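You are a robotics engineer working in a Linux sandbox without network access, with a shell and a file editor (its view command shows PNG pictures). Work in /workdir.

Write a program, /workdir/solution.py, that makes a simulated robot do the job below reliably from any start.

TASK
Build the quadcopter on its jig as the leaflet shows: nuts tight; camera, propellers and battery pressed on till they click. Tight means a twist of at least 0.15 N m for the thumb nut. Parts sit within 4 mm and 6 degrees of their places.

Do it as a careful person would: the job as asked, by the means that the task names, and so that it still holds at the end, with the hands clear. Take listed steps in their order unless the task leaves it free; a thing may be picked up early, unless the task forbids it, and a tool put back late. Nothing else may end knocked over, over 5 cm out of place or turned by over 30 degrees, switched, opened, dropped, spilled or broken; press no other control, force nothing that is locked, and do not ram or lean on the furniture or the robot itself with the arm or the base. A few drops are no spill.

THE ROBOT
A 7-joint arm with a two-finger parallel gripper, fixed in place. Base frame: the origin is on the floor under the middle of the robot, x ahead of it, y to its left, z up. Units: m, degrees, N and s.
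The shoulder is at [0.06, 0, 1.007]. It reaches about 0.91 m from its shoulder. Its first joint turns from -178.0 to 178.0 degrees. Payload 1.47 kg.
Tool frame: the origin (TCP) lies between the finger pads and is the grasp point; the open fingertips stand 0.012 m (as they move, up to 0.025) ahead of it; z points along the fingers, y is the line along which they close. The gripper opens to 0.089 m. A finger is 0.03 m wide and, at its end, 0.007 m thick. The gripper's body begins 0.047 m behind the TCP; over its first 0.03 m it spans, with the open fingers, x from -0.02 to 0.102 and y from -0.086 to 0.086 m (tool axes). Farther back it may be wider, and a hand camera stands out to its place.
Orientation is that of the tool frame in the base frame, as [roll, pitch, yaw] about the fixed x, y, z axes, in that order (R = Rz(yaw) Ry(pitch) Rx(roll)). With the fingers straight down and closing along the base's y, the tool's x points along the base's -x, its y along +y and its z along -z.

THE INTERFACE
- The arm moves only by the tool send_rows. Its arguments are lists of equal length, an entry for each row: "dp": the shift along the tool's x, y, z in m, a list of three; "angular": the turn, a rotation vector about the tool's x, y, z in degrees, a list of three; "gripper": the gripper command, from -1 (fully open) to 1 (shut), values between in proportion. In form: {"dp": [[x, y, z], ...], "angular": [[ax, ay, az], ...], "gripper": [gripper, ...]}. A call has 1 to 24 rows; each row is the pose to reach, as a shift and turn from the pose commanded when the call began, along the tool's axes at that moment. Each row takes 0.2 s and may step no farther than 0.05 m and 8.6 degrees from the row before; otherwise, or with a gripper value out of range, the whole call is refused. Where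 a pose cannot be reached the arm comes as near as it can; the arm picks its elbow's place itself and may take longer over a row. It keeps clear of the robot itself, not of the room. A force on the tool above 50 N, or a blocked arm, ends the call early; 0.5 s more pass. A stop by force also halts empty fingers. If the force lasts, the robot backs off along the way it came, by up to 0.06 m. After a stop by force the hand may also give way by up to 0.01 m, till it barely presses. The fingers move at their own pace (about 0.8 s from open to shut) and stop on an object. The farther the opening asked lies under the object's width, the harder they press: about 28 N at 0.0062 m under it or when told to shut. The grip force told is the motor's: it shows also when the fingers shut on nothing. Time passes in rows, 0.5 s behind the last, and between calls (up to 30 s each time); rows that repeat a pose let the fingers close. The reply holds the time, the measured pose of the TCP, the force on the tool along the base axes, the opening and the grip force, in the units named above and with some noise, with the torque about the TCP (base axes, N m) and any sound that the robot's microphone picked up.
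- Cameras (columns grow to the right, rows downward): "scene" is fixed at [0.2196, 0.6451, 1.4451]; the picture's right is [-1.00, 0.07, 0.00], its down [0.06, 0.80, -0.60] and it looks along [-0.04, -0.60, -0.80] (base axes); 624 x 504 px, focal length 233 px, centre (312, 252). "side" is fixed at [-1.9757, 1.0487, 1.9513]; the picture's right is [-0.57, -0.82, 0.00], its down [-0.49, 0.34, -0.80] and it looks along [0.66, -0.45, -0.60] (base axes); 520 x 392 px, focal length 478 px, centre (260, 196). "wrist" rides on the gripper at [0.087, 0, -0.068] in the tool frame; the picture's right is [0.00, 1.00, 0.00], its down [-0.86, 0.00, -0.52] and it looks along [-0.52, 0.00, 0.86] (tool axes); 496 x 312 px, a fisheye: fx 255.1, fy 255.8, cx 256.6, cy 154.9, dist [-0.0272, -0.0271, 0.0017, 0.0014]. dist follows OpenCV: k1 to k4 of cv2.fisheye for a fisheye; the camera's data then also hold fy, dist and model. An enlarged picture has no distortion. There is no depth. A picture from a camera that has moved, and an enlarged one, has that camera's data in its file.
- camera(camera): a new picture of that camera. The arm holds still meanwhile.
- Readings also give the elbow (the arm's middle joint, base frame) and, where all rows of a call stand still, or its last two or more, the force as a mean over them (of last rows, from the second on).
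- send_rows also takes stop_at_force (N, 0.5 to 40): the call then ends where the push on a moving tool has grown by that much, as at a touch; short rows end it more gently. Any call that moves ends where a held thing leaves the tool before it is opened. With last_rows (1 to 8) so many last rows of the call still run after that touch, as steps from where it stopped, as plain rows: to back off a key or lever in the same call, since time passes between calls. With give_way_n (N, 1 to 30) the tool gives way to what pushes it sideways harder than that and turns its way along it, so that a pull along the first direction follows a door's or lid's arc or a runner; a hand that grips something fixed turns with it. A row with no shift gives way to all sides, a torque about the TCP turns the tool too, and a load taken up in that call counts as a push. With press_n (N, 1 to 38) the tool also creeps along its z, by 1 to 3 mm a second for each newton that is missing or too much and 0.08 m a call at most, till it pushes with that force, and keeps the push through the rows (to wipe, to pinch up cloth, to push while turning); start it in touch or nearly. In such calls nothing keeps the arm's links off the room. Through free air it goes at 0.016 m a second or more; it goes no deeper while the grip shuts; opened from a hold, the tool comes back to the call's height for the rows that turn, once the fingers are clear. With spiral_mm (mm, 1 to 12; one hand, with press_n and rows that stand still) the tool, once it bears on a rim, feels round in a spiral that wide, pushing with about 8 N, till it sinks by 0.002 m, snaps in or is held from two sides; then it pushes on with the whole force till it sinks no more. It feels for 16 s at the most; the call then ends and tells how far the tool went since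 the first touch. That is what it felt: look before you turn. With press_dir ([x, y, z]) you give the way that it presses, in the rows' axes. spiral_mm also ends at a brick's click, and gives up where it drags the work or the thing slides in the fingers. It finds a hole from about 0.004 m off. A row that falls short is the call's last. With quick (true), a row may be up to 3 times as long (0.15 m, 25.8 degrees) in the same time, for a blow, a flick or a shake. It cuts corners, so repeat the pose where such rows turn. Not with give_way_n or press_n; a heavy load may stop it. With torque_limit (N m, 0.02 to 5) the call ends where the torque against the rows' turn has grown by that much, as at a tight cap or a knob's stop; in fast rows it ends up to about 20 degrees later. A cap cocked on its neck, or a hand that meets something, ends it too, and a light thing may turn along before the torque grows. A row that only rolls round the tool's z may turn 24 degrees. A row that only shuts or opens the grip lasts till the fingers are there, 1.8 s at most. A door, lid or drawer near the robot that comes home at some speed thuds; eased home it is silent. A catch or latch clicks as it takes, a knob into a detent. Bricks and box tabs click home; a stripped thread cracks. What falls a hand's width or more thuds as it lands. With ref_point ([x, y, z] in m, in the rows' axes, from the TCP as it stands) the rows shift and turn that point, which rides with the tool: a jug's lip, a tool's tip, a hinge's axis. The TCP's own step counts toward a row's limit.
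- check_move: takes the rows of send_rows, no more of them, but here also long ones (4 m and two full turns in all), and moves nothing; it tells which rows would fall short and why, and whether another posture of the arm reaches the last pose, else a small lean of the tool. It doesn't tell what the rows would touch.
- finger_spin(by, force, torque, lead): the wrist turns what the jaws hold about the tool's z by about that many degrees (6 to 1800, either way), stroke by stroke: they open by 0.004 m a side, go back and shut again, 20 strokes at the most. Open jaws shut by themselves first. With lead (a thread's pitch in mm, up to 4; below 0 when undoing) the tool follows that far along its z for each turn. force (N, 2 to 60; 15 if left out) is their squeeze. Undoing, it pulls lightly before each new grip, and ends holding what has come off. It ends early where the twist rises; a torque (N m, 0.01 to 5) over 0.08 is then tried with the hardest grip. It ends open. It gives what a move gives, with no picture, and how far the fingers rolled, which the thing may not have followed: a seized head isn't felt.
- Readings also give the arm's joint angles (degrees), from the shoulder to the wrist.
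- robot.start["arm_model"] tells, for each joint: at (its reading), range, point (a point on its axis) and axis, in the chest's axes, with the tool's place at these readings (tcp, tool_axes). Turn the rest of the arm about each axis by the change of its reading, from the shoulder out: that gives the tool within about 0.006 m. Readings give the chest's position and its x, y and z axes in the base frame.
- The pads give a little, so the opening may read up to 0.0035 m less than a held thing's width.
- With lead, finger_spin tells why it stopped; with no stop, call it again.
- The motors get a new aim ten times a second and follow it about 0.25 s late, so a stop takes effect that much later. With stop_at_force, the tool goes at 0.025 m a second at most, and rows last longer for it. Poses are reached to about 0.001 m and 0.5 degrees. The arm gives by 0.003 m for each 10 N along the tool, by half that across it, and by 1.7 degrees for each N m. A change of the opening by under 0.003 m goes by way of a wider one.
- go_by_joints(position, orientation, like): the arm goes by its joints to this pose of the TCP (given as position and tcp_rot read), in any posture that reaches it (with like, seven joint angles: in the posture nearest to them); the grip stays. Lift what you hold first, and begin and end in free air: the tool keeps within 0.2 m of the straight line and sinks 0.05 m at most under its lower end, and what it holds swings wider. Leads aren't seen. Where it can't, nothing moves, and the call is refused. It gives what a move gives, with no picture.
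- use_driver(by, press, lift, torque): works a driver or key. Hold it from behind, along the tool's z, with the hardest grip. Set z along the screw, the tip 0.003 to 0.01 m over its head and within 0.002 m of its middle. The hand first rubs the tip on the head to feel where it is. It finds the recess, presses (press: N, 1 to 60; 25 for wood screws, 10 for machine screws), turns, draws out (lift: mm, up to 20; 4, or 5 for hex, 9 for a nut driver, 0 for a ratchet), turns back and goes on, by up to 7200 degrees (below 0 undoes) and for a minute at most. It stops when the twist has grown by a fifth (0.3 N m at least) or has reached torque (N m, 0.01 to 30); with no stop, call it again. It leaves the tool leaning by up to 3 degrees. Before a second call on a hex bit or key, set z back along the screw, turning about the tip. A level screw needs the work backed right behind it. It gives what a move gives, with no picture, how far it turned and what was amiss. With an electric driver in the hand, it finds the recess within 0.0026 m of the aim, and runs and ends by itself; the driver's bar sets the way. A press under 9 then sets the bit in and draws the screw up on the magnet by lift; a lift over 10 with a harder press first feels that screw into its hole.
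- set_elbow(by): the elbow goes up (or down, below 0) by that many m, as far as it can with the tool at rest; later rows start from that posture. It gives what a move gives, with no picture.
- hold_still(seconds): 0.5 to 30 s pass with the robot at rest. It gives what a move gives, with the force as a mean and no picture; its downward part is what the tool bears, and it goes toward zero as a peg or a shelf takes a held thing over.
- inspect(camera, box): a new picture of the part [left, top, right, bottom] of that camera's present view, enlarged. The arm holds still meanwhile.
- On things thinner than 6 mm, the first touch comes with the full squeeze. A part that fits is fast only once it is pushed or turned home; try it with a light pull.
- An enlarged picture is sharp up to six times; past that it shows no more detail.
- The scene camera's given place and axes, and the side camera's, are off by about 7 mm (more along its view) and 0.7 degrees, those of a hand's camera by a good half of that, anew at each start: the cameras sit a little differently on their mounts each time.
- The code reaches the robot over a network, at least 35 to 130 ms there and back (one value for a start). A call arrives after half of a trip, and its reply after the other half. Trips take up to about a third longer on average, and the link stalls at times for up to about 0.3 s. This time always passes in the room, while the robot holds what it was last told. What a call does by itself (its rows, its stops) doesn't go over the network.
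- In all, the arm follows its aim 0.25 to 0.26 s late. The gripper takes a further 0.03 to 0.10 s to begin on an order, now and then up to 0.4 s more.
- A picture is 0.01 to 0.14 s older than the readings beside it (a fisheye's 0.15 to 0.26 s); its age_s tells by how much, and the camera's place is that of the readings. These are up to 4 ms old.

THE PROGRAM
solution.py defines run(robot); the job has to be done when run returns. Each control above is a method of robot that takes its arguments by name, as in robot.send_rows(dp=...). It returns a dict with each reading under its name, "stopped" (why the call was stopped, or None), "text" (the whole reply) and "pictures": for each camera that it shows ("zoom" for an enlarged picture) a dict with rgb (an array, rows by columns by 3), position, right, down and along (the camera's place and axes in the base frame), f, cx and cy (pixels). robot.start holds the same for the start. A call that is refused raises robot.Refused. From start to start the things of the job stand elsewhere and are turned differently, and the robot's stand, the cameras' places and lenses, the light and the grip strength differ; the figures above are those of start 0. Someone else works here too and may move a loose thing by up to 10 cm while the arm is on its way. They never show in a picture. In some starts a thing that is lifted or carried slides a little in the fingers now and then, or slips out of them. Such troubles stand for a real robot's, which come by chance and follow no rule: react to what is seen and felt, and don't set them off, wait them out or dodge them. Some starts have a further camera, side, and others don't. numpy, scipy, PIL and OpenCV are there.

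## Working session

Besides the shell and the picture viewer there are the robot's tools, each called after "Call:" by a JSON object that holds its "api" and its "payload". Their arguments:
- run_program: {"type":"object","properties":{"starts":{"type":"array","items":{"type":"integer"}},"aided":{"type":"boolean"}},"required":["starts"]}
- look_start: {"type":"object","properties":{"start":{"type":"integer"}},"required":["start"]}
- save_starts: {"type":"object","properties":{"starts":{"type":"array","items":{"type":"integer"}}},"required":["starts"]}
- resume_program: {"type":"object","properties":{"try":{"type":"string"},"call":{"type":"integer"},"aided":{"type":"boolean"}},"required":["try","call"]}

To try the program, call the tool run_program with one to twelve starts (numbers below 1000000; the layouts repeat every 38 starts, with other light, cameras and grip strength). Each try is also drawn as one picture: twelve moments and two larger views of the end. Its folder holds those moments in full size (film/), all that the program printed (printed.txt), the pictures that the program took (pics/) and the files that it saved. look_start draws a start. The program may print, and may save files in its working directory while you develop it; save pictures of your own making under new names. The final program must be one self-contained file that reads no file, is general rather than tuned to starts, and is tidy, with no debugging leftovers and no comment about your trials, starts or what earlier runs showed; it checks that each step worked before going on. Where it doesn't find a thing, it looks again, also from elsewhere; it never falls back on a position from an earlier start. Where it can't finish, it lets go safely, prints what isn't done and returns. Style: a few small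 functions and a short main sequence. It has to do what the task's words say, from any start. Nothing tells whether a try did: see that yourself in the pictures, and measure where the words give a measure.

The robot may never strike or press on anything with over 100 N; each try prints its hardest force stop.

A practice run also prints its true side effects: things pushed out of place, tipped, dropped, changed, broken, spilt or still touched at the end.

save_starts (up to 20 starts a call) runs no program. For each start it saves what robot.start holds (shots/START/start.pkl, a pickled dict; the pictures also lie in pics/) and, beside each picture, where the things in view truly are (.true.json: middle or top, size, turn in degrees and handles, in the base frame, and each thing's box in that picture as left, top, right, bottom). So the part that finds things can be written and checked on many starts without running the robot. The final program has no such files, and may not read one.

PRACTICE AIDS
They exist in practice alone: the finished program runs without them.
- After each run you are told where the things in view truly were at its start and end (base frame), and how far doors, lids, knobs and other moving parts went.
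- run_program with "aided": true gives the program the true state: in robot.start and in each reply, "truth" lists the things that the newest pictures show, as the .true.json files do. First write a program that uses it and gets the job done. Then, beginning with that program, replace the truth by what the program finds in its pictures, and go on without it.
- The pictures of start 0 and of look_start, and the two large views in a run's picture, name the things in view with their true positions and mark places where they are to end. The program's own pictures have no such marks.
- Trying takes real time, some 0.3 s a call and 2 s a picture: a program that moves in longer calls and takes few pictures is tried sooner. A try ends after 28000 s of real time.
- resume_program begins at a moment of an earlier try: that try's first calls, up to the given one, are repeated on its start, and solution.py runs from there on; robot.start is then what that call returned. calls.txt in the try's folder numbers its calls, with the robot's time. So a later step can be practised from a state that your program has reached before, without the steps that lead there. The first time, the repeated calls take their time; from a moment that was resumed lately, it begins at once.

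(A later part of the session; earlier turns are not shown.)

```bash
cd /workdir; cat src/g_hands.py
```

```text
# ---------------------------------------------------------------- looking

def viewpoints(point, far, centred):
    """Tool poses from which the hand camera sees the point from this far, and its lines of sight."""
    offsets = [(0, -3)] if centred else itertools.product((-17, 0, 17), (-14, -3))
    heading, pitch, right, down = np.array([(h, p, *o) for o in offsets for h in ALL_ROUND for p in range(-20, 46, 8)], float).T
    tools = pointing_down(heading) @ pose(turn=np.outer(pitch, (0, 1, 0)))
    rays = unit(np.column_stack([np.tan(np.radians(right)), np.tan(np.radians(down)), np.ones(len(right))]))
    cameras = tools @ HAND_CAMERA
    rays = np.einsum("nij,nj->ni", cameras[:, :3, :3], rays)
    return shifted(tools, point - rays * far - cameras[:, :3, 3]), rays


def angle_to(rays, way):
    return np.degrees(np.arccos(np.clip(rays @ way, -1, 1)))


class Eyes:
    """The hand camera, and the scene that it has found."""

    def __init__(self, arm):
        self.arm, self.scene, self.gains = arm, None, None

    def snap(self, point, half, holding=False):
        """A view of what lies within half of the point, from where the hand is."""
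        camera = self.arm.T @ self.arm.mount
        picture = self.arm.picture(point + half * np.array([[a, b, 0] for a, b in CORNERS]) @ camera[:3, :3].T)
        view = View(picture, camera, white_balance(picture) if self.gains is None else self.gains)
        view.in_front = [(finger_solids(self.arm.opening), self.arm.T)]
        if not holding:
            view.hidden |= view.mask(*view.in_front[0])
        return view

    def look(self, point, half, far, slant=0, beside=None, roll=None, centred=False):
        """Go where the point is seen at this slant, or from beside another view, and take a view."""
        room = self.scene.room()
        tools, rays = viewpoints(point, far, centred)
        fine, stretch, rolls = posture(tools)
        cost = (np.abs(rolls - (posture(self.arm.T)[2] if roll is None else roll)) / 6 + np.abs(angle_to(rays, -UP) - slant)
                + np.linalg.norm((tools - self.arm.T)[:, :3, 3], axis=1) / 45 + np.maximum(stretch - 600, 0) / 10)
        if beside:
            cost += 2 * np.abs(angle_to(rays, unit(point - beside.eye)) - 35)
        usable = np.flatnonzero(fine & (np.abs(rolls) < 165))
        usable = usable[room.wide.gap(tools[usable], np.vstack([BODY_POINTS, finger_points(FULL_OPEN)])) > 12]
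        for k in usable[np.argsort(cost[usable])][:8]:
            if self.arm.route(tools[k], room, opening=FULL_OPEN):
                self.arm.travel(tools[k], room, opening=FULL_OPEN)
                return self.snap(point, half)
        return None

    def two_looks(self, point, half):
        far = max(185, 1.9 * half)
        first = self.look(point, half, far, 10) or self.look(point, half, 1.5 * far, 20)
        return list(filter(None, [first, first and self.look(point, half, far, 30, beside=first)]))

    def overview(self):
        """Find the jig from the fixed camera, go over it, and return its pose and a wide view of the bench."""
        for attempt in range(6):
            picture = self.arm.robot.camera(camera="scene")["pictures"]["scene"]
            jig, score = find_jig(View(picture, camera_pose(picture), white_balance(picture)))
            if score < 0.5:
                jig, score = find_jig(self.snap(carry(self.arm.T @ HAND_CAMERA, (0, 0, 400)), 600))
            if score > 0.5:
                tools, rays = viewpoints(jig[:3, 3], 480, True)
                fine, _, rolls = posture(tools)
                self.arm.unfold(tools[np.argmin(angle_to(rays, -UP) + np.abs(rolls) / 6 + 999 * ~fine)])
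                wide = self.snap(jig[:3, 3], 700)
                jig, score = find_jig(wide)
                if score > 0.5:
                    self.gains = wide.gains
                    return jig, wide
            inward = (SHOULDER - self.arm.T[:3, 3]) * [0.15, 0.15, 0] * (attempt < 2)
            self.arm.line(shifted(self.arm.T, inward))
            self.arm.line(shifted(pointing_down(bearing(self.arm.T[:3, 3]) + 50 * attempt - 130), self.arm.T[:3, 3]), rest=2)
        raise Trouble("the jig was not found")

    def calibrate(self, wide):
        """Fit the jig and the camera's place on the hand to views from all round, and return them."""
        jig = self.scene.jig
        views = [self.look(jig.middle, 115, far, slant, roll=roll, centred=True) for roll, slant, far in
                 ((0, 5, 300), (-70, 42, 200), (-140, 12, 190), (-140, 48, 250), (-60, 5, 180), (0, 48, 210),
                  (60, 5, 180), (140, 48, 250), (140, 12, 190), (70, 42, 200))]
        views = list(filter(None, views))
        before = views[0].T.copy()
        jig.T, _ = refine(JIG.shape, jig.T, views, LEVEL, reaches=(30, 22, 16))
        jig.T, found = refine(JIG.shape, jig.T, views, LEVEL, reaches=(16, 12, 10, 7, 5, 4, 3, 3, 2, 2, 2), mount=5)
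        if found < 0.3:
            raise Trouble("the jig could not be measured")
        correction = inv(before) @ views[0].T
        self.arm.mount, wide.T[:] = self.arm.mount @ correction, wide.T @ correction
        return views

    def tiles(self, scatter=0):
        """Views that cover the bench around the jig."""
        spots = [carry(self.scene.jig.T, RANDOM.normal((x, y * way, 0), (scatter, scatter, 0)))
                 for x, way in ((140, 1), (-30, -1), (-215, 1)) for y in range(-360, 361, 180)]
        return list(filter(None, [self.look(spot, 160, 330, centred=True) for spot in spots
                                  if self.scene.clear.under(spot) < self.scene.table + 50]))

    def survey(self):
        """Find the jig, the cards, the surroundings and the loose parts."""
        jig, wide = self.overview()
        self.scene = Scene(jig, [wide])
        views, jig = self.calibrate(wide)[:1], self.scene.jig.T
        wides = [wide, *filter(None, [self.look(carry(jig, (60, 230 * side, 0)), 480, 430, centred=True) for side in SIGNS])]
        self.scene = Scene(jig, wides)
        views += self.tiles()
        self.scene = Scene(jig, wides + views)
        self.scene.update(views)
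        self.scene.chart(wides + views)
        self.scene.forget_clutter()
        return True

    def study(self, thing):
        """Measure the thing and its neighbours from close by; the views, or None if it is not there."""
        for _ in range(3):
            middle = thing.middle
            views = self.two_looks(middle, thing.shape.radius + 42)
            self.scene.update(views, afresh=thing)
            if thing not in self.scene.things:
                return None
            if np.linalg.norm(thing.middle - middle) < 25:
                return views
        return None

    def find(self, kind, thing=None):
        """A loose part of this kind, freshly measured, and the views of it; looks round for it if need be."""
        for attempt in range(5):
            if thing not in self.scene.things:
                thing = min(self.scene.loose(kind), key=self.scene.burden, default=None)
            if thing:
                views = self.study(thing)
                if views:
                    return thing, views
                self.scene.update(self.two_looks(thing.middle, 150 + 10 * attempt))
            else:
                self.scene.update(self.tiles(35))
        raise Trouble(f"no {kind.name} was found")

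    def trace(self, thing):
        """Look for a dropped part along the way from the hand back to where it was picked up."""
        here = self.arm.T[:3, 3]
        for x, y, _ in np.linspace(here, thing.middle, int(np.linalg.norm(here - thing.middle) / 140) + 2):
            if self.scene.missing(thing.kind):
                self.scene.update(self.two_looks(np.array([x, y, self.scene.table + 10]), 125))


# ---------------------------------------------------------------- handling

STROKE = 150  # the wrist turns a nut between minus and plus this angle
RUN_DOWN = 1800  # the turn that takes a nut from the start of its thread to just over the top plate
TIGHT = 0.24  # N m, with a margin for the noise of the readings
ROUND_NUT = 34


def squared(faces):
    """The frame of two faces, in the tool's, once the pads have pressed them flat against themselves."""
    axis = np.cross(faces[:3, 1] * np.sign(faces[1, 1]), (0, 1, 0))
    return pose(faces[:3, 3], unit(axis) * math.degrees(math.asin(np.linalg.norm(axis)))) @ shifted(faces, -faces[:3, 3])


def wound_back(tool):
    """The turn about the upright that leaves the wrist a whole stroke to go from this tool pose."""
    return 5 * np.argmin(np.abs(posture(turned(tool, np.arange(0, 360, 5)))[2] + STROKE))


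def nut_grip(seat, heading):
    """The tool's pose round a nut that is at its seat, or a few threads over it."""
    return shifted(pointing_down(heading), carry(seat, (0, 0, 6.8 + tip_reach(24))))


class Hands:
    """Picks parts up and puts them down, by eye and by touch."""

    def __init__(self, arm, eyes):
        self.arm, self.eyes = arm, eyes
        self.thing = self.grip = self.held = self.width = self.dropped = None

    @property
    def scene(self):
        return self.eyes.scene

    @property
    def part(self):
        """The pose of the part that is held."""
        return self.arm.T @ self.held

    def height_over(self, goal):
        """How high the spot where the part is held stands over its place at the goal."""
        return (carry(self.part, self.grip.frame[:3, 3]) - carry(goal, self.grip.frame[:3, 3]))[2]

    def feel_to(self, tool, force=4.0, step=1.6):
        """Go slowly to the tool pose or to a touch, and tell how much of the way is left."""
        self.arm.line(tool, step=step, stop_at_force=force)
        return (inv(self.arm.T) @ tool)[2, 3] / max(-tool[2, 2], 0.5)

    def pick(self, thing, grip, views):
        arm, scene = self.arm, self.scene
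        arm.travel(thing.T @ grip.G @ at(z=-32), scene.room(), opening=grip.faces.width + 2 * PLAY)
        if not scene.confirm(thing, views, self.eyes.snap(thing.middle, thing.shape.radius + 15)):
            raise Trouble(f"the {thing.kind.name} has moved")
        tool = thing.T @ grip.G
        arm.creep(tool @ at(z=-14), 2, stop_at_force=5)
        if self.feel_to(tool @ at(z=0.8), 3) > 3.2:
            arm.line(arm.T @ at(z=-30))
            raise Trouble(f"the fingers met something at the {thing.kind.name}")
        arm.fingers(0)
        faces = inv(grip.G) @ grip.frame
        if not -4.5 < arm.opening - grip.faces.width < 2.5 + abs(faces[1, 2]) * min(grip.faces.height, 16):
            self.let_go(grip.faces.width)
            raise Trouble(f"the {thing.kind.name} was not caught")
        faces = shifted(faces, (inv(arm.T) @ thing.T @ grip.frame - faces)[:3, 3] * [1, 0, 1])
        self.thing, self.grip, self.width = thing, grip, arm.opening
        self.held = (squared(faces) if grip.faces.height > 7 else faces) @ inv(grip.frame)
        scene.things.remove(thing)
        arm.line(shifted(arm.T, 12 * UP), step=4)

    def let_go(self, width=0):
        self.arm.relax()
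        self.arm.fingers(max(width, self.arm.opening) + 2 * PLAY)
        self.arm.line(self.arm.T @ at(z=-14), step=5)
        self.arm.line(shifted(self.arm.T, 18 * UP), rest=1)
        self.thing = None

    def check_hold(self):
        if self.thing and self.arm.opening < max(self.width - max(2.5, 0.2 * self.width), 1):
            self.dropped, self.thing = self.thing, None
            raise Trouble(f"the {self.dropped.kind.name} slipped out of the fingers")

    def measure_held(self):
        """Measure how the part sits between the fingers, where it may have slid or swivelled, and tell how far it slid."""
        shape, expected, spot = self.thing.shape, self.part, self.grip.faces.middle
        view = self.eyes.snap(carry(expected, shape.middle), shape.radius + 14, holding=True)
        pads = carry(expected, spot)
        sight = unit(pads - view.eye)
        fit = functools.partial(refine, shape, views=[view], pivot=from_axes(
            np.cross(self.arm.T[:3, 1], sight), self.arm.T[:3, 1], sight, pads))
        T, found = fit(expected, spread=(0.5, 0.3, 0.2, 1, 1.5, 0.7), reaches=(7, 5, 3, 2))
        starts = [shifted(expected, -down * UP) for down in (0, 4, 8)]
        if self.grip.faces.length < 10 and len(self.thing.kind.twins) < 3:
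            starts += [expected @ at(*spot, yaw) @ inv(at(*spot)) for yaw in (-24, -16, -8, 8, 16, 24)]
        fits = [fit(start, spread=(5, 0.6, 1, 6, 8, 4), reaches=(24, 16, 10, 7, 5, 3, 2)) for start in starts]
        slid, best = max(fits, key=lambda f: f[1] - 0.015 * np.linalg.norm(carry(f[0], spot) - pads))
        self.fits = (T, found), (slid, best)
        seen = np.linalg.norm(view.project(shape.skin, slid) - view.project(shape.skin, T), axis=1).mean()
        if best > found + 0.08 and seen / view.f * np.linalg.norm(pads - view.eye) > 0.6:
            T = slid
        self.held = inv(self.arm.T) @ T
        return np.linalg.norm(carry(T, spot) - pads)

    def bring(self, goal, above):
        """Carry the part to stand still this far over its goal, and tell how far it slid on the way."""
        load = carry(self.held, self.thing.shape.skin)
        try:
            self.arm.travel(shifted(goal, above * UP) @ inv(self.held), self.scene.room(), load)
        finally:
            self.check_hold()
        return self.measure_held()

    def place_for_held(self):
        """The best parking place that the part can be taken to as it is held."""
        self.thing.T, room = self.part, self.scene.room()
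        for ways in ways_to_lie(self.thing):
            goals, costs = parking_places(self.thing, self.scene, ways, 150)
            tools = goals @ inv(self.held)
            gaps = hand_gap(room, tools, round(self.width))
            costs = costs + ease(tools) + np.where(gaps > -5, np.maximum(-gaps, 0) / 3, np.inf)
            if np.isfinite(costs).any():
                return goals[np.argmin(costs)]
        raise Trouble(f"there is no place to put the {self.thing.kind.name} down")

    def set_down(self, goal=None):
        """Put the part down on a free place, or on another if it meets something there."""
        thing = self.thing
        for attempt in range(3):
            goal = self.place_for_held() if attempt or goal is None else goal
            if self.bring(goal, 14) > 2.5:
                goal = self.place_for_held()
                self.bring(goal, 14)
            tool = goal @ inv(self.held)
            self.feel_to(shifted(tool, -3 * UP), 2.5)
            if self.height_over(goal) < 3.5 - min(hand_gap(self.scene.room(), tool, round(self.width)), 0):
                break
            self.scene.avoid(carry(goal, thing.shape.skin))
        thing.T, thing.parked = goal, thing.parked + 1
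        self.let_go()
        self.scene.things.append(thing)

    def shove(self, thing, start, way):
        """Push a part along with the shut fingers."""
        arm = self.arm
        arm.travel(shifted(start, 28 * UP), self.scene.room(), opening=1)
        arm.line(shifted(start, 7 * UP), step=4, stop_at_force=3)
        if self.feel_to(shifted(start, -1.7 * UP), 3, 0.8) < 4:
            arm.line(shifted(arm.T, UP))
            arm.line(shifted(arm.T, way), step=4, stop_at_force=6)
            thing.T = shifted(thing.T, 0.6 * (arm.T - start)[:3, 3] * [1, 1, 0])
        arm.line(shifted(arm.T, 30 * UP - 0.1 * way), step=5)

    def rub(self, radius):
        """Slide the part round in a spiral under a light push, so that it drops past the edge that it has caught on."""
        arm, t = self.arm, np.linspace(0, 1, 23)[1:]
        arm.line(shifted(arm.aim, -1.4 * UP))
        way = radius * np.minimum(0.25 + 0.85 * t, 8 * (1 - t)) * np.exp(2j * np.pi * (3 * t + RANDOM.random()))
        poses = turned(arm.aim, 0.7 * RANDOM.choice(SIGNS) * np.sin(4 * np.pi * t))
        arm.follow(shifted(poses, np.column_stack([way.real, way.imag, 0 * t])), stop_at_force=5)
        arm.relax()

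    def lower(self, goal, step):
        """Let the part down its guides by touch, and tell whether it has got to its seat."""
        radius = 1.6
        for _ in range(8):
            left = self.height_over(goal) - (self.grip.drop or -1.5)
            if left > 0:
                self.feel_to(shifted(self.arm.aim, -left * UP), 3, 0.6)
            self.check_hold()
            height = self.height_over(goal)
            if height <= max(step.snug, self.grip.drop + 2):
                return np.linalg.norm((self.part @ self.grip.frame - goal @ self.grip.frame)[:2, 3]) < 3.5
            if radius > 3.2:
                break
            on_top = height > step.guided - 2
            self.rub(radius if on_top else 1.6)
            radius += 0.7 * on_top
        return False

    def insert(self, goal, step):
        """Take the part into its seat; it stays in the fingers."""
        arm, name = self.arm, step.kind.name
        slid = self.bring(goal, step.guided + 7)
        for _ in range(2):
            if slid > (1.5 if step.kind.shape.radius < 20 else 5):
                raise Trouble(f"the {name} slid in the fingers")
            tool = goal @ inv(self.held)
            arm.line(shifted(tool, (step.guided + 7) * UP), rest=1, stop_at_force=4)
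            arm.creep(shifted(tool, (step.guided + 2) * UP), stop_at_force=4)
            if self.lower(goal, step):
                return
            arm.relax()
            arm.line(shifted(arm.aim, (step.guided + 7 - self.height_over(goal)) * UP), step=2, rest=2)
            slid = self.measure_held()
        raise Trouble(f"the {name} does not go into its seat")

    def press_home(self, goal):
        """Press the part on till it clicks and let go; if it has not clicked then, press on it with the shut fingertips."""
        arm, top = self.arm, carry(goal, (0, 0, self.thing.shape.high[2] + tip_reach(0)))
        for radius, force in (0, 9), (0, 14), (2.2, 12):
            if radius and not arm.clicked:
                self.rub(radius)
            if not arm.clicked:
                self.feel_to(shifted(arm.T, -(4 + force / 3) * UP), force)
        self.let_go()
        for force in 10, 17, 25:
            if not arm.clicked:
                tool = shifted(pointing_down(bearing(arm.T[:3, 0])), top)
                arm.fingers(0)
                arm.line(shifted(tool, 7 * UP), step=5, stop_at_force=4)
                self.feel_to(shifted(tool, -(3 + force / 3) * UP), force, 1)
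                arm.line(shifted(tool, 15 * UP), step=4)

    def go_to_nut(self, seat):
        tool = nut_grip(seat, wound_back(nut_grip(seat, 0)))
        self.arm.travel(shifted(tool, 22 * UP), self.scene.room(), opening=ROUND_NUT)
        if self.feel_to(tool, step=2.5) > 3:
            self.arm.line(shifted(tool, 30 * UP))
            raise Trouble("the fingers met something at a nut")

    def take_nut(self, seat, wrist):
        """Let go of the nut, turn the wrist to this angle, and take the nut again."""
        arm = self.arm
        arm.fingers(ROUND_NUT)
        arm.roll(wrist - arm.wrist, 23)
        arm.line(nut_grip(seat, bearing(arm.T[:3, 0])), step=3, rest=1)
        arm.fingers(0)

    def turn_nut(self, by, step, twist):
        """Turn the nut on under a light push, by this much or up to this twist, and tell how far it went."""
        arm, wrist = self.arm, self.arm.wrist
        arm.line(shifted(arm.aim, -np.clip(1.2 - arm.force[2] / 3.3, 0, 1.5) * UP))
        return arm.wrist - wrist if arm.roll(by, step, torque_limit=twist) else by

    def run_down(self, seat):
        """Run the nut that is held down its post, till it stands just over the top plate, and let go."""
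        left = RUN_DOWN
        for stroke in range(9):
            if left > 30:
                if stroke:
                    self.take_nut(seat, -STROKE)
                left -= self.turn_nut(min(STROKE - self.arm.wrist, left), 23, 0.2)
        self.let_go()

    def run_up(self, seat):
        """Unscrew a nut till it lies loose on its post."""
        self.go_to_nut(seat)
        for _ in range(9):
            self.take_nut(seat, STROKE)
            self.arm.roll(-STROKE - self.arm.wrist, 23)
        self.let_go()

    def tighten(self, seat):
        """Turn a nut on till it resists right after a fresh grip, and tell whether it was that tight already."""
        self.go_to_nut(seat)
        for stroke in range(8):
            self.take_nut(seat, -STROKE)
            if self.turn_nut(min(STROKE - self.arm.wrist, 300), 13, max(TIGHT - 0.007 * stroke, 0.2)) < 45:
                self.let_go()
                return stroke == 0
        self.let_go()
        raise Trouble("a nut does not get tight")
```

```bash
cd /workdir; cat tmp/dev.py; for s in 46; do tmp/lg 021_start$s 200 | tail -60; done
```

```text
# ---- development logging
import sys,pickle,time,base64,zlib,traceback,resource,builtins
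np.set_printoptions(precision=2,suppress=True,linewidth=200)
KINDS={k.name:k for k in [JIG,*CARDS,*SEARCH_ORDER]}
class D: stept=0; patience=750; calls=0; t=0; pics=0; log=None; job=None; truth=None; sheet=[]; n=0; limit=16; t0=time.time(); views=[]
def log(*a): builtins.print('%4d %6.1f'%(D.calls,D.t),*a,file=D.log,flush=True)
def print(*a):
    log('!!',*a); builtins.print(D.calls,*a); D.n+=1
    if D.n>D.limit: raise KeyboardInterrupt
class Spy:
    def __init__(s,r): s.r=r; s.start=r.start; s.Refused=r.Refused
    def __getattr__(s,name):
        def f(**k):
            try: r=getattr(s.r,name)(**k)
            except Exception as e: log('REFUSED',name,e); raise
            D.calls+=1; D.t=r.get('time_s',D.t); o={a:b for a,b in k.items() if a not in('dp','angular','gripper','press_dir')}
            if D.stept and D.t-D.stept>D.patience: log('TOO LONG'); raise KeyboardInterrupt
            if r.get('truth'): D.truth=r['truth']
            if name in('inspect','camera'): D.pics+=1; return r
            extra=[l for l in r['text'].splitlines() if not re.match(r'(time_s|position|tcp_rot|ft_force|moment|opening|grip_force|joint angles|elbow|chest|joints allow|mean force)',l)]
            log('  .',name[:9],len(k.get('dp',())),o if name!='go_by_joints' else '','z%.1f'%(r['position'][2]*1000),'j%.0f,%.0f,%.0f'%tuple(r['joint angles'][k] for k in (0,1,6)),'F',r['ft_force'],'M',r['moment'],'o%.1f'%(r['opening']*1000),'g%.0f'%r['grip_force'],'STOP '+r['stopped'].replace('the force on the tool changed by as much as was asked','touch').replace("; the commanded pose now lies on the row's line, as far along as the tool got",'').replace('stopped in ','')[:110] if r['stopped'] else '',' | '.join(e for e in extra if not e.startswith('stopped in'))[:300])
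            return r
        return f
def ps(T): return '%s %s'%(T[:3,3].round(2),turn_of(T).round(1))
def over(v,items,label):
    im=(255*(v.rgb/255.)**.7).astype(np.uint8)
    for sh,T in items:
        k,out,ci,co=sh.outline(carry(inv(T),v.eye))
        for u in v.project(sh.points[k],T)[::2]:
            if abs(u).max()<5000: cv2.circle(im,(int(u[0]*16),int(u[1]*16)),10,(0,255,0),-1,cv2.LINE_AA,4)
    cv2.putText(im,'%d %s'%(v.index,label),(4,16),0,.55,(255,0,255),2); cv2.imwrite('v%03d.jpg'%v.index,im[...,::-1],[1,88])
def safe(f,*a):
    try: return f and f(*a)
    except Exception: log('DEVBUG',traceback.format_exc()[-300:])
def wrapm(cls,name,after=None,before=None):
    f=getattr(cls,name)
    def g(s,*a,**k):
        b=safe(before,s,*a); r=f(s,*a,**k); safe(after,s,r,b,*a)
        return r
    setattr(cls,name,g)
def things_of(sc): return [(t.kind.name,t.T.copy(),t.loose,t.parked) for t in sc.things]
def _pic(s,r,b,*a): D.last=r
wrapm(Arm,'picture',_pic)
def _snap(s,v,b,*a,**k):
    v.index=D.pics; D.view=v; p=dict(D.last); p['rgb']=cv2.imencode('.png',p['rgb'])[1]
    h=D.job.hands
    pickle.dump(dict(picture=p,gains=v.gains,T=v.T,mount=s.arm.mount,tool=s.arm.T,opening=s.arm.opening,things=things_of(s.scene) if s.scene else [],held=(h.thing.kind.name,h.held) if h.thing else None,call=D.calls),open('p%03d.pkl'%v.index,'wb'))
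wrapm(Eyes,'snap',_snap)
def tru(t):
    tr=D.truth['things'] if isinstance(D.truth,dict) else D.truth
    if not tr: return ''
    x=min(tr,key=lambda x:np.linalg.norm(np.array(x['centre'])*1000-t.middle)); d=np.array(x['centre'])*1000-t.middle
    return 'TRUE d%s t%s y%.0f'%(d.round(1),x.get('tilt'),(x['yaw']-bearing(t.T[:3,0])+45)%90-45) if np.linalg.norm(d)<20 else ''
def desc(t): return '%s fit%.2f at%s t%.0f %s'%(t.kind.name,getattr(t,'fit',0),carry(inv(D.job.scene.jig.T),t.middle).round(),tilt_of(t.T),tru(t))
def _upd(s,r,b,views,*a,**k):
    for v in views: over(v,[(t.shape,t.T) for t in s.things if t.kind not in CARDS and v.shows(t.skin).any()],'update')
    now=set(s.things)
    for t in now-set(b): log('   + found',desc(t))
    for t in set(b)-now: log('   - lost',desc(t))
wrapm(Scene,'update',_upd,lambda s,*a,**k:list(s.things))
wrapm(Eyes,'find',lambda s,r,b,*a:log('find',desc(r[0]),[v.index for v in r[1]]))
wrapm(Eyes,'calibrate',lambda s,r,b,*a:(log('calibrated',ps(inv(HAND_CAMERA)@s.arm.mount),ps(s.scene.jig.T)),[over(v,[(JIG.shape,s.scene.jig.T)],'cal') for v in r]))
wrapm(Scene,'confirm',lambda s,r,b,t,vs,v:(log('confirm',r,v.index,ps(inv(b)@t.T)),over(v,[(t.shape,t.T)],'confirm')),lambda s,t,*a:t.T.copy())
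def gs(g):
    h,l=heading_and_lean(g.G); pl=(pose(turn=(0,0,-h))@pose(l))[:3,3]
    return 'w%.0f m%.2f drop%.1f pitch%.0f roll%.0f tip%s'%(g.faces.width,g.merit,g.drop,pl[1],pl[0],carry(g.G,(0,0,tip_reach(g.faces.width))).round(1))
wrapm(Hands,'pick',None,lambda s,t,g,*a:log('pick',t.kind.name,gs(g),'to',carry(inv(s.scene.jig.T),g.goal[:3,3]).round()))
def heldinfo(s,b):
    P=s.grip.frame[:3,3]; o=''
    for T,f in s.fits: H=inv(s.arm.T)@T; o+=' | %.2f d%s r%s'%(f,(carry(H,P)-carry(b,P)).round(1),turn_of(H@inv(b)).round(1))
    return o+' '+tru(Thing(s.thing.kind,s.part))
wrapm(Hands,'measure_held',lambda s,r,b,*a:(log('held',D.view.index,'%.2f'%r,heldinfo(s,b)),over(D.view,[(s.thing.shape,s.arm.T@s.held)],'held')),lambda s,*a:s.held.copy())
wrapm(Hands,'insert',lambda s,r,b,goal,*a:log('inserted',ps(inv(goal)@s.arm.T@s.held)))
wrapm(Hands,'feel_to',lambda s,r,b,*a:log('   left %.1f'%r))
def save(job,name):
    sc=job.scene
    pickle.dump(dict(call=D.calls,things=things_of(sc),gains=job.eyes.gains,mount=job.arm.mount,frame=sc.backdrop.frame,
      heights=sc.backdrop.heights.astype(np.int16),clear=sc.clear.heights.astype(np.int16),grip=job.arm.grip),open(name,'wb'))
D.seen=set()
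def _do(s):
    n=min(set(range(len(STEPS)))-set(s.built))
    if n not in D.seen: D.seen.add(n); D.stept=D.t; log('==== STEP',n,STEPS[n].kind.name,'real %.0f cpu %.0f mem %.0f'%(time.time()-D.t0,time.process_time(),resource.getrusage(0).ru_maxrss/1e3)); save(s,'state%02d.pkl'%n)
def _done(s,r,b):
    if not r: return
    n,t=list(s.built.items())[-1]; step=STEPS[n]; log('BUILT',t.kind.name,min((ps(inv(s.seat(step)@W)@t.T) for W in sorted(t.kind.twins,key=lambda W:np.abs(s.seat(step)@W-t.T).sum())[:1])),tru(t))
wrapm(Job,'advance',_done,_do)
wrapm(Job,'check_frame',lambda s,r,b:log('frame',sorted(s.built)))
wrapm(Hands,'turn_nut',lambda s,r,b,by,*a:log('turned %.0f of %.0f'%(r,by),a,'M %.2f'%s.arm.twist))
wrapm(Hands,'tighten',lambda s,r,b,*a:log('TIGHT',r),lambda s,*a:setattr(D,'stept',D.t))
wrapm(Hands,'shove',None,lambda s,t,a,w:log('SHOVE',desc(t),w,heading_and_lean(a)))
wrapm(Hands,'rub',lambda s,r,b,*a:log('rub',a,(s.arm.T-b)[:3,3].round(1)),lambda s,*a:s.arm.T)
wrapm(Hands,'lower',lambda s,r,b,goal,step:log('lowered',r,'%.1f'%s.height_over(goal)))
wrapm(Arm,'unfold',lambda s,r,b,*a:log('UNFOLD',b,s.reply['joint angles']),lambda s,*a:s.reply['joint angles'])
def _final(s):
    if not s.scene or s.hands.thing or len(s.built)<14: return
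    try:
        for k in (12,13):
            t=s.built[k]; vs=s.eyes.two_looks(t.middle,40); log('final nut',ps(inv(s.seat(STEPS[k]))@shifted(s.seat(STEPS[k]),(refine(t.shape,t.T,vs,FREE,s.scene.around(t))[0]-s.seat(STEPS[k]))[:3,3])),tru(t))
        for v in s.eyes.two_looks(carry(s.scene.jig.T,(0,0,30)),135): over(v,[],'end'); log('end picture',v.index)
    except Trouble as e: log(e)
wrapm(Job,'withdraw',None,_final)
wrapm(Eyes,'survey',lambda s,r,b:(log('==== CLEAR',[desc(t) for t in s.scene.in_the_way()],'missing',[k.name for k in SEARCH_ORDER if s.scene.missing(k)]),save(D.job,'stateC.pkl')))
wrapm(Scene,'seated',lambda s,r,b,t,v,*a:(log('check',t.kind.name,r,'%.2f %.2f'%s.check[1:],ps(inv(b)@s.check[0]),D.view.index,tru(t)),[over(w,[(t.shape,s.check[0])],'seat') for w in v]),lambda s,t,*a:t.T.copy())
wrapm(Hands,'set_down',lambda s,r,b,*a:log('parked',desc(s.scene.things[-1])))
def _init(s,r,b,*a): D.job=s
wrapm(Job,'__init__',_init)
_run=run
def run(robot):
    D.log=open('out.txt','w'); robot=Spy(robot); D.truth=robot.start.get('truth')
    try: _run(robot)
    except (Exception,KeyboardInterrupt): log(traceback.format_exc()); builtins.print(traceback.format_exc()[-120:])
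    log('END real %.0f cpu %.0f'%(time.time()-D.t0,time.process_time()))
 876 1535.5 TIGHT False
 878 1539.6    left -0.3
 884 1548.0 turned 97 of 300 (13, 0.24) M -0.06
 890 1556.0 turned 36 of 299 (13, 0.23299999999999998) M 0.03
 894 1560.1 TIGHT False
 896 1564.7    left 0.1
 902 1578.1 turned 298 of 298 (13, 0.24) M 0.04
 908 1592.1 turned 192 of 284 (13, 0.23299999999999998) M -0.05
 914 1604.1 turned 137 of 287 (13, 0.22599999999999998) M -0.02
 920 1618.9 turned 289 of 289 (13, 0.219) M -0.01
 926 1627.4 turned 23 of 284 (13, 0.212) M -0.03
 929 1630.7 TIGHT False
 931 1635.3    left -0.7
 937 1649.3 turned 300 of 300 (13, 0.24) M -0.05
 943 1658.2 turned 35 of 297 (13, 0.23299999999999998) M 0.01
 946 1661.6 TIGHT False
 948 1666.3    left -0.7
 954 1679.9 turned 299 of 299 (13, 0.24) M 0.05
 960 1696.0 turned 283 of 283 (13, 0.23299999999999998) M -0.02
 966 1707.3 turned 106 of 284 (13, 0.22599999999999998) M 0.00
 972 1714.8 turned 29 of 291 (13, 0.219) M -0.03
 975 1718.1 TIGHT False
 977 1722.7    left 0.1
 983 1736.5 turned 300 of 300 (13, 0.24) M -0.04
 989 1745.9 turned 36 of 297 (13, 0.23299999999999998) M -0.03
 992 1749.2 TIGHT False
 994 1754.0    left -0.9
1000 1762.3 turned 93 of 299 (13, 0.24) M 0.03
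1006 1777.0 turned 292 of 292 (13, 0.23299999999999998) M 0.01
1012 1792.6 turned 284 of 284 (13, 0.22599999999999998) M -0.03
1018 1804.0 turned 105 of 282 (13, 0.219) M 0.04
1024 1811.4 turned 29 of 291 (13, 0.212) M 0.00
1028 1815.4 TIGHT False
1030 1820.2    left -0.4
1036 1833.8 turned 300 of 300 (13, 0.24) M 0.03
1042 1843.0 turned 35 of 296 (13, 0.23299999999999998) M 0.04
1045 1846.3 TIGHT False
1047 1851.1    left -0.2
1053 1859.5 turned 93 of 298 (13, 0.24) M -0.05
1059 1874.7 turned 293 of 293 (13, 0.23299999999999998) M 0.04
1065 1885.2 turned 50 of 282 (13, 0.22599999999999998) M -0.07
1071 1892.5 turned 33 of 294 (13, 0.219) M 0.00
1074 1895.8 TIGHT False
1076 1900.4    left 0.8
1082 1912.2 turned 218 of 300 (13, 0.24) M -0.01
1088 1920.6 turned 37 of 298 (13, 0.23299999999999998) M 0.01
1091 1924.0 TIGHT False
1093 1928.7    left 0.3
1099 1941.9 turned 299 of 299 (13, 0.24) M -0.01
1105 1953.4 turned 106 of 284 (13, 0.23299999999999998) M -0.03
1111 1968.3 turned 291 of 291 (13, 0.22599999999999998) M -0.02
1117 1978.2 turned 49 of 284 (13, 0.219) M -0.02
1123 1984.6 turned 6 of 295 (13, 0.212) M -0.01
1126 1987.9 TIGHT False
1130 1993.0 final nut [ 0.35  0.45 -0.04] [-0.  0.  0.] 
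1134 1998.1 final nut [ 0.47  0.25 -0.35] [-0.  0.  0.] TRUE d[ 0.6  0.2 -0.2] t0 y-43
1138 2003.4 end picture 138
1138 2003.4 end picture 139
1139 2005.1 !! not done: yellow propeller, red propeller, red propeller, yellow propeller, battery, tightening the nuts
1139 2005.1 END real 3923 cpu 66
```

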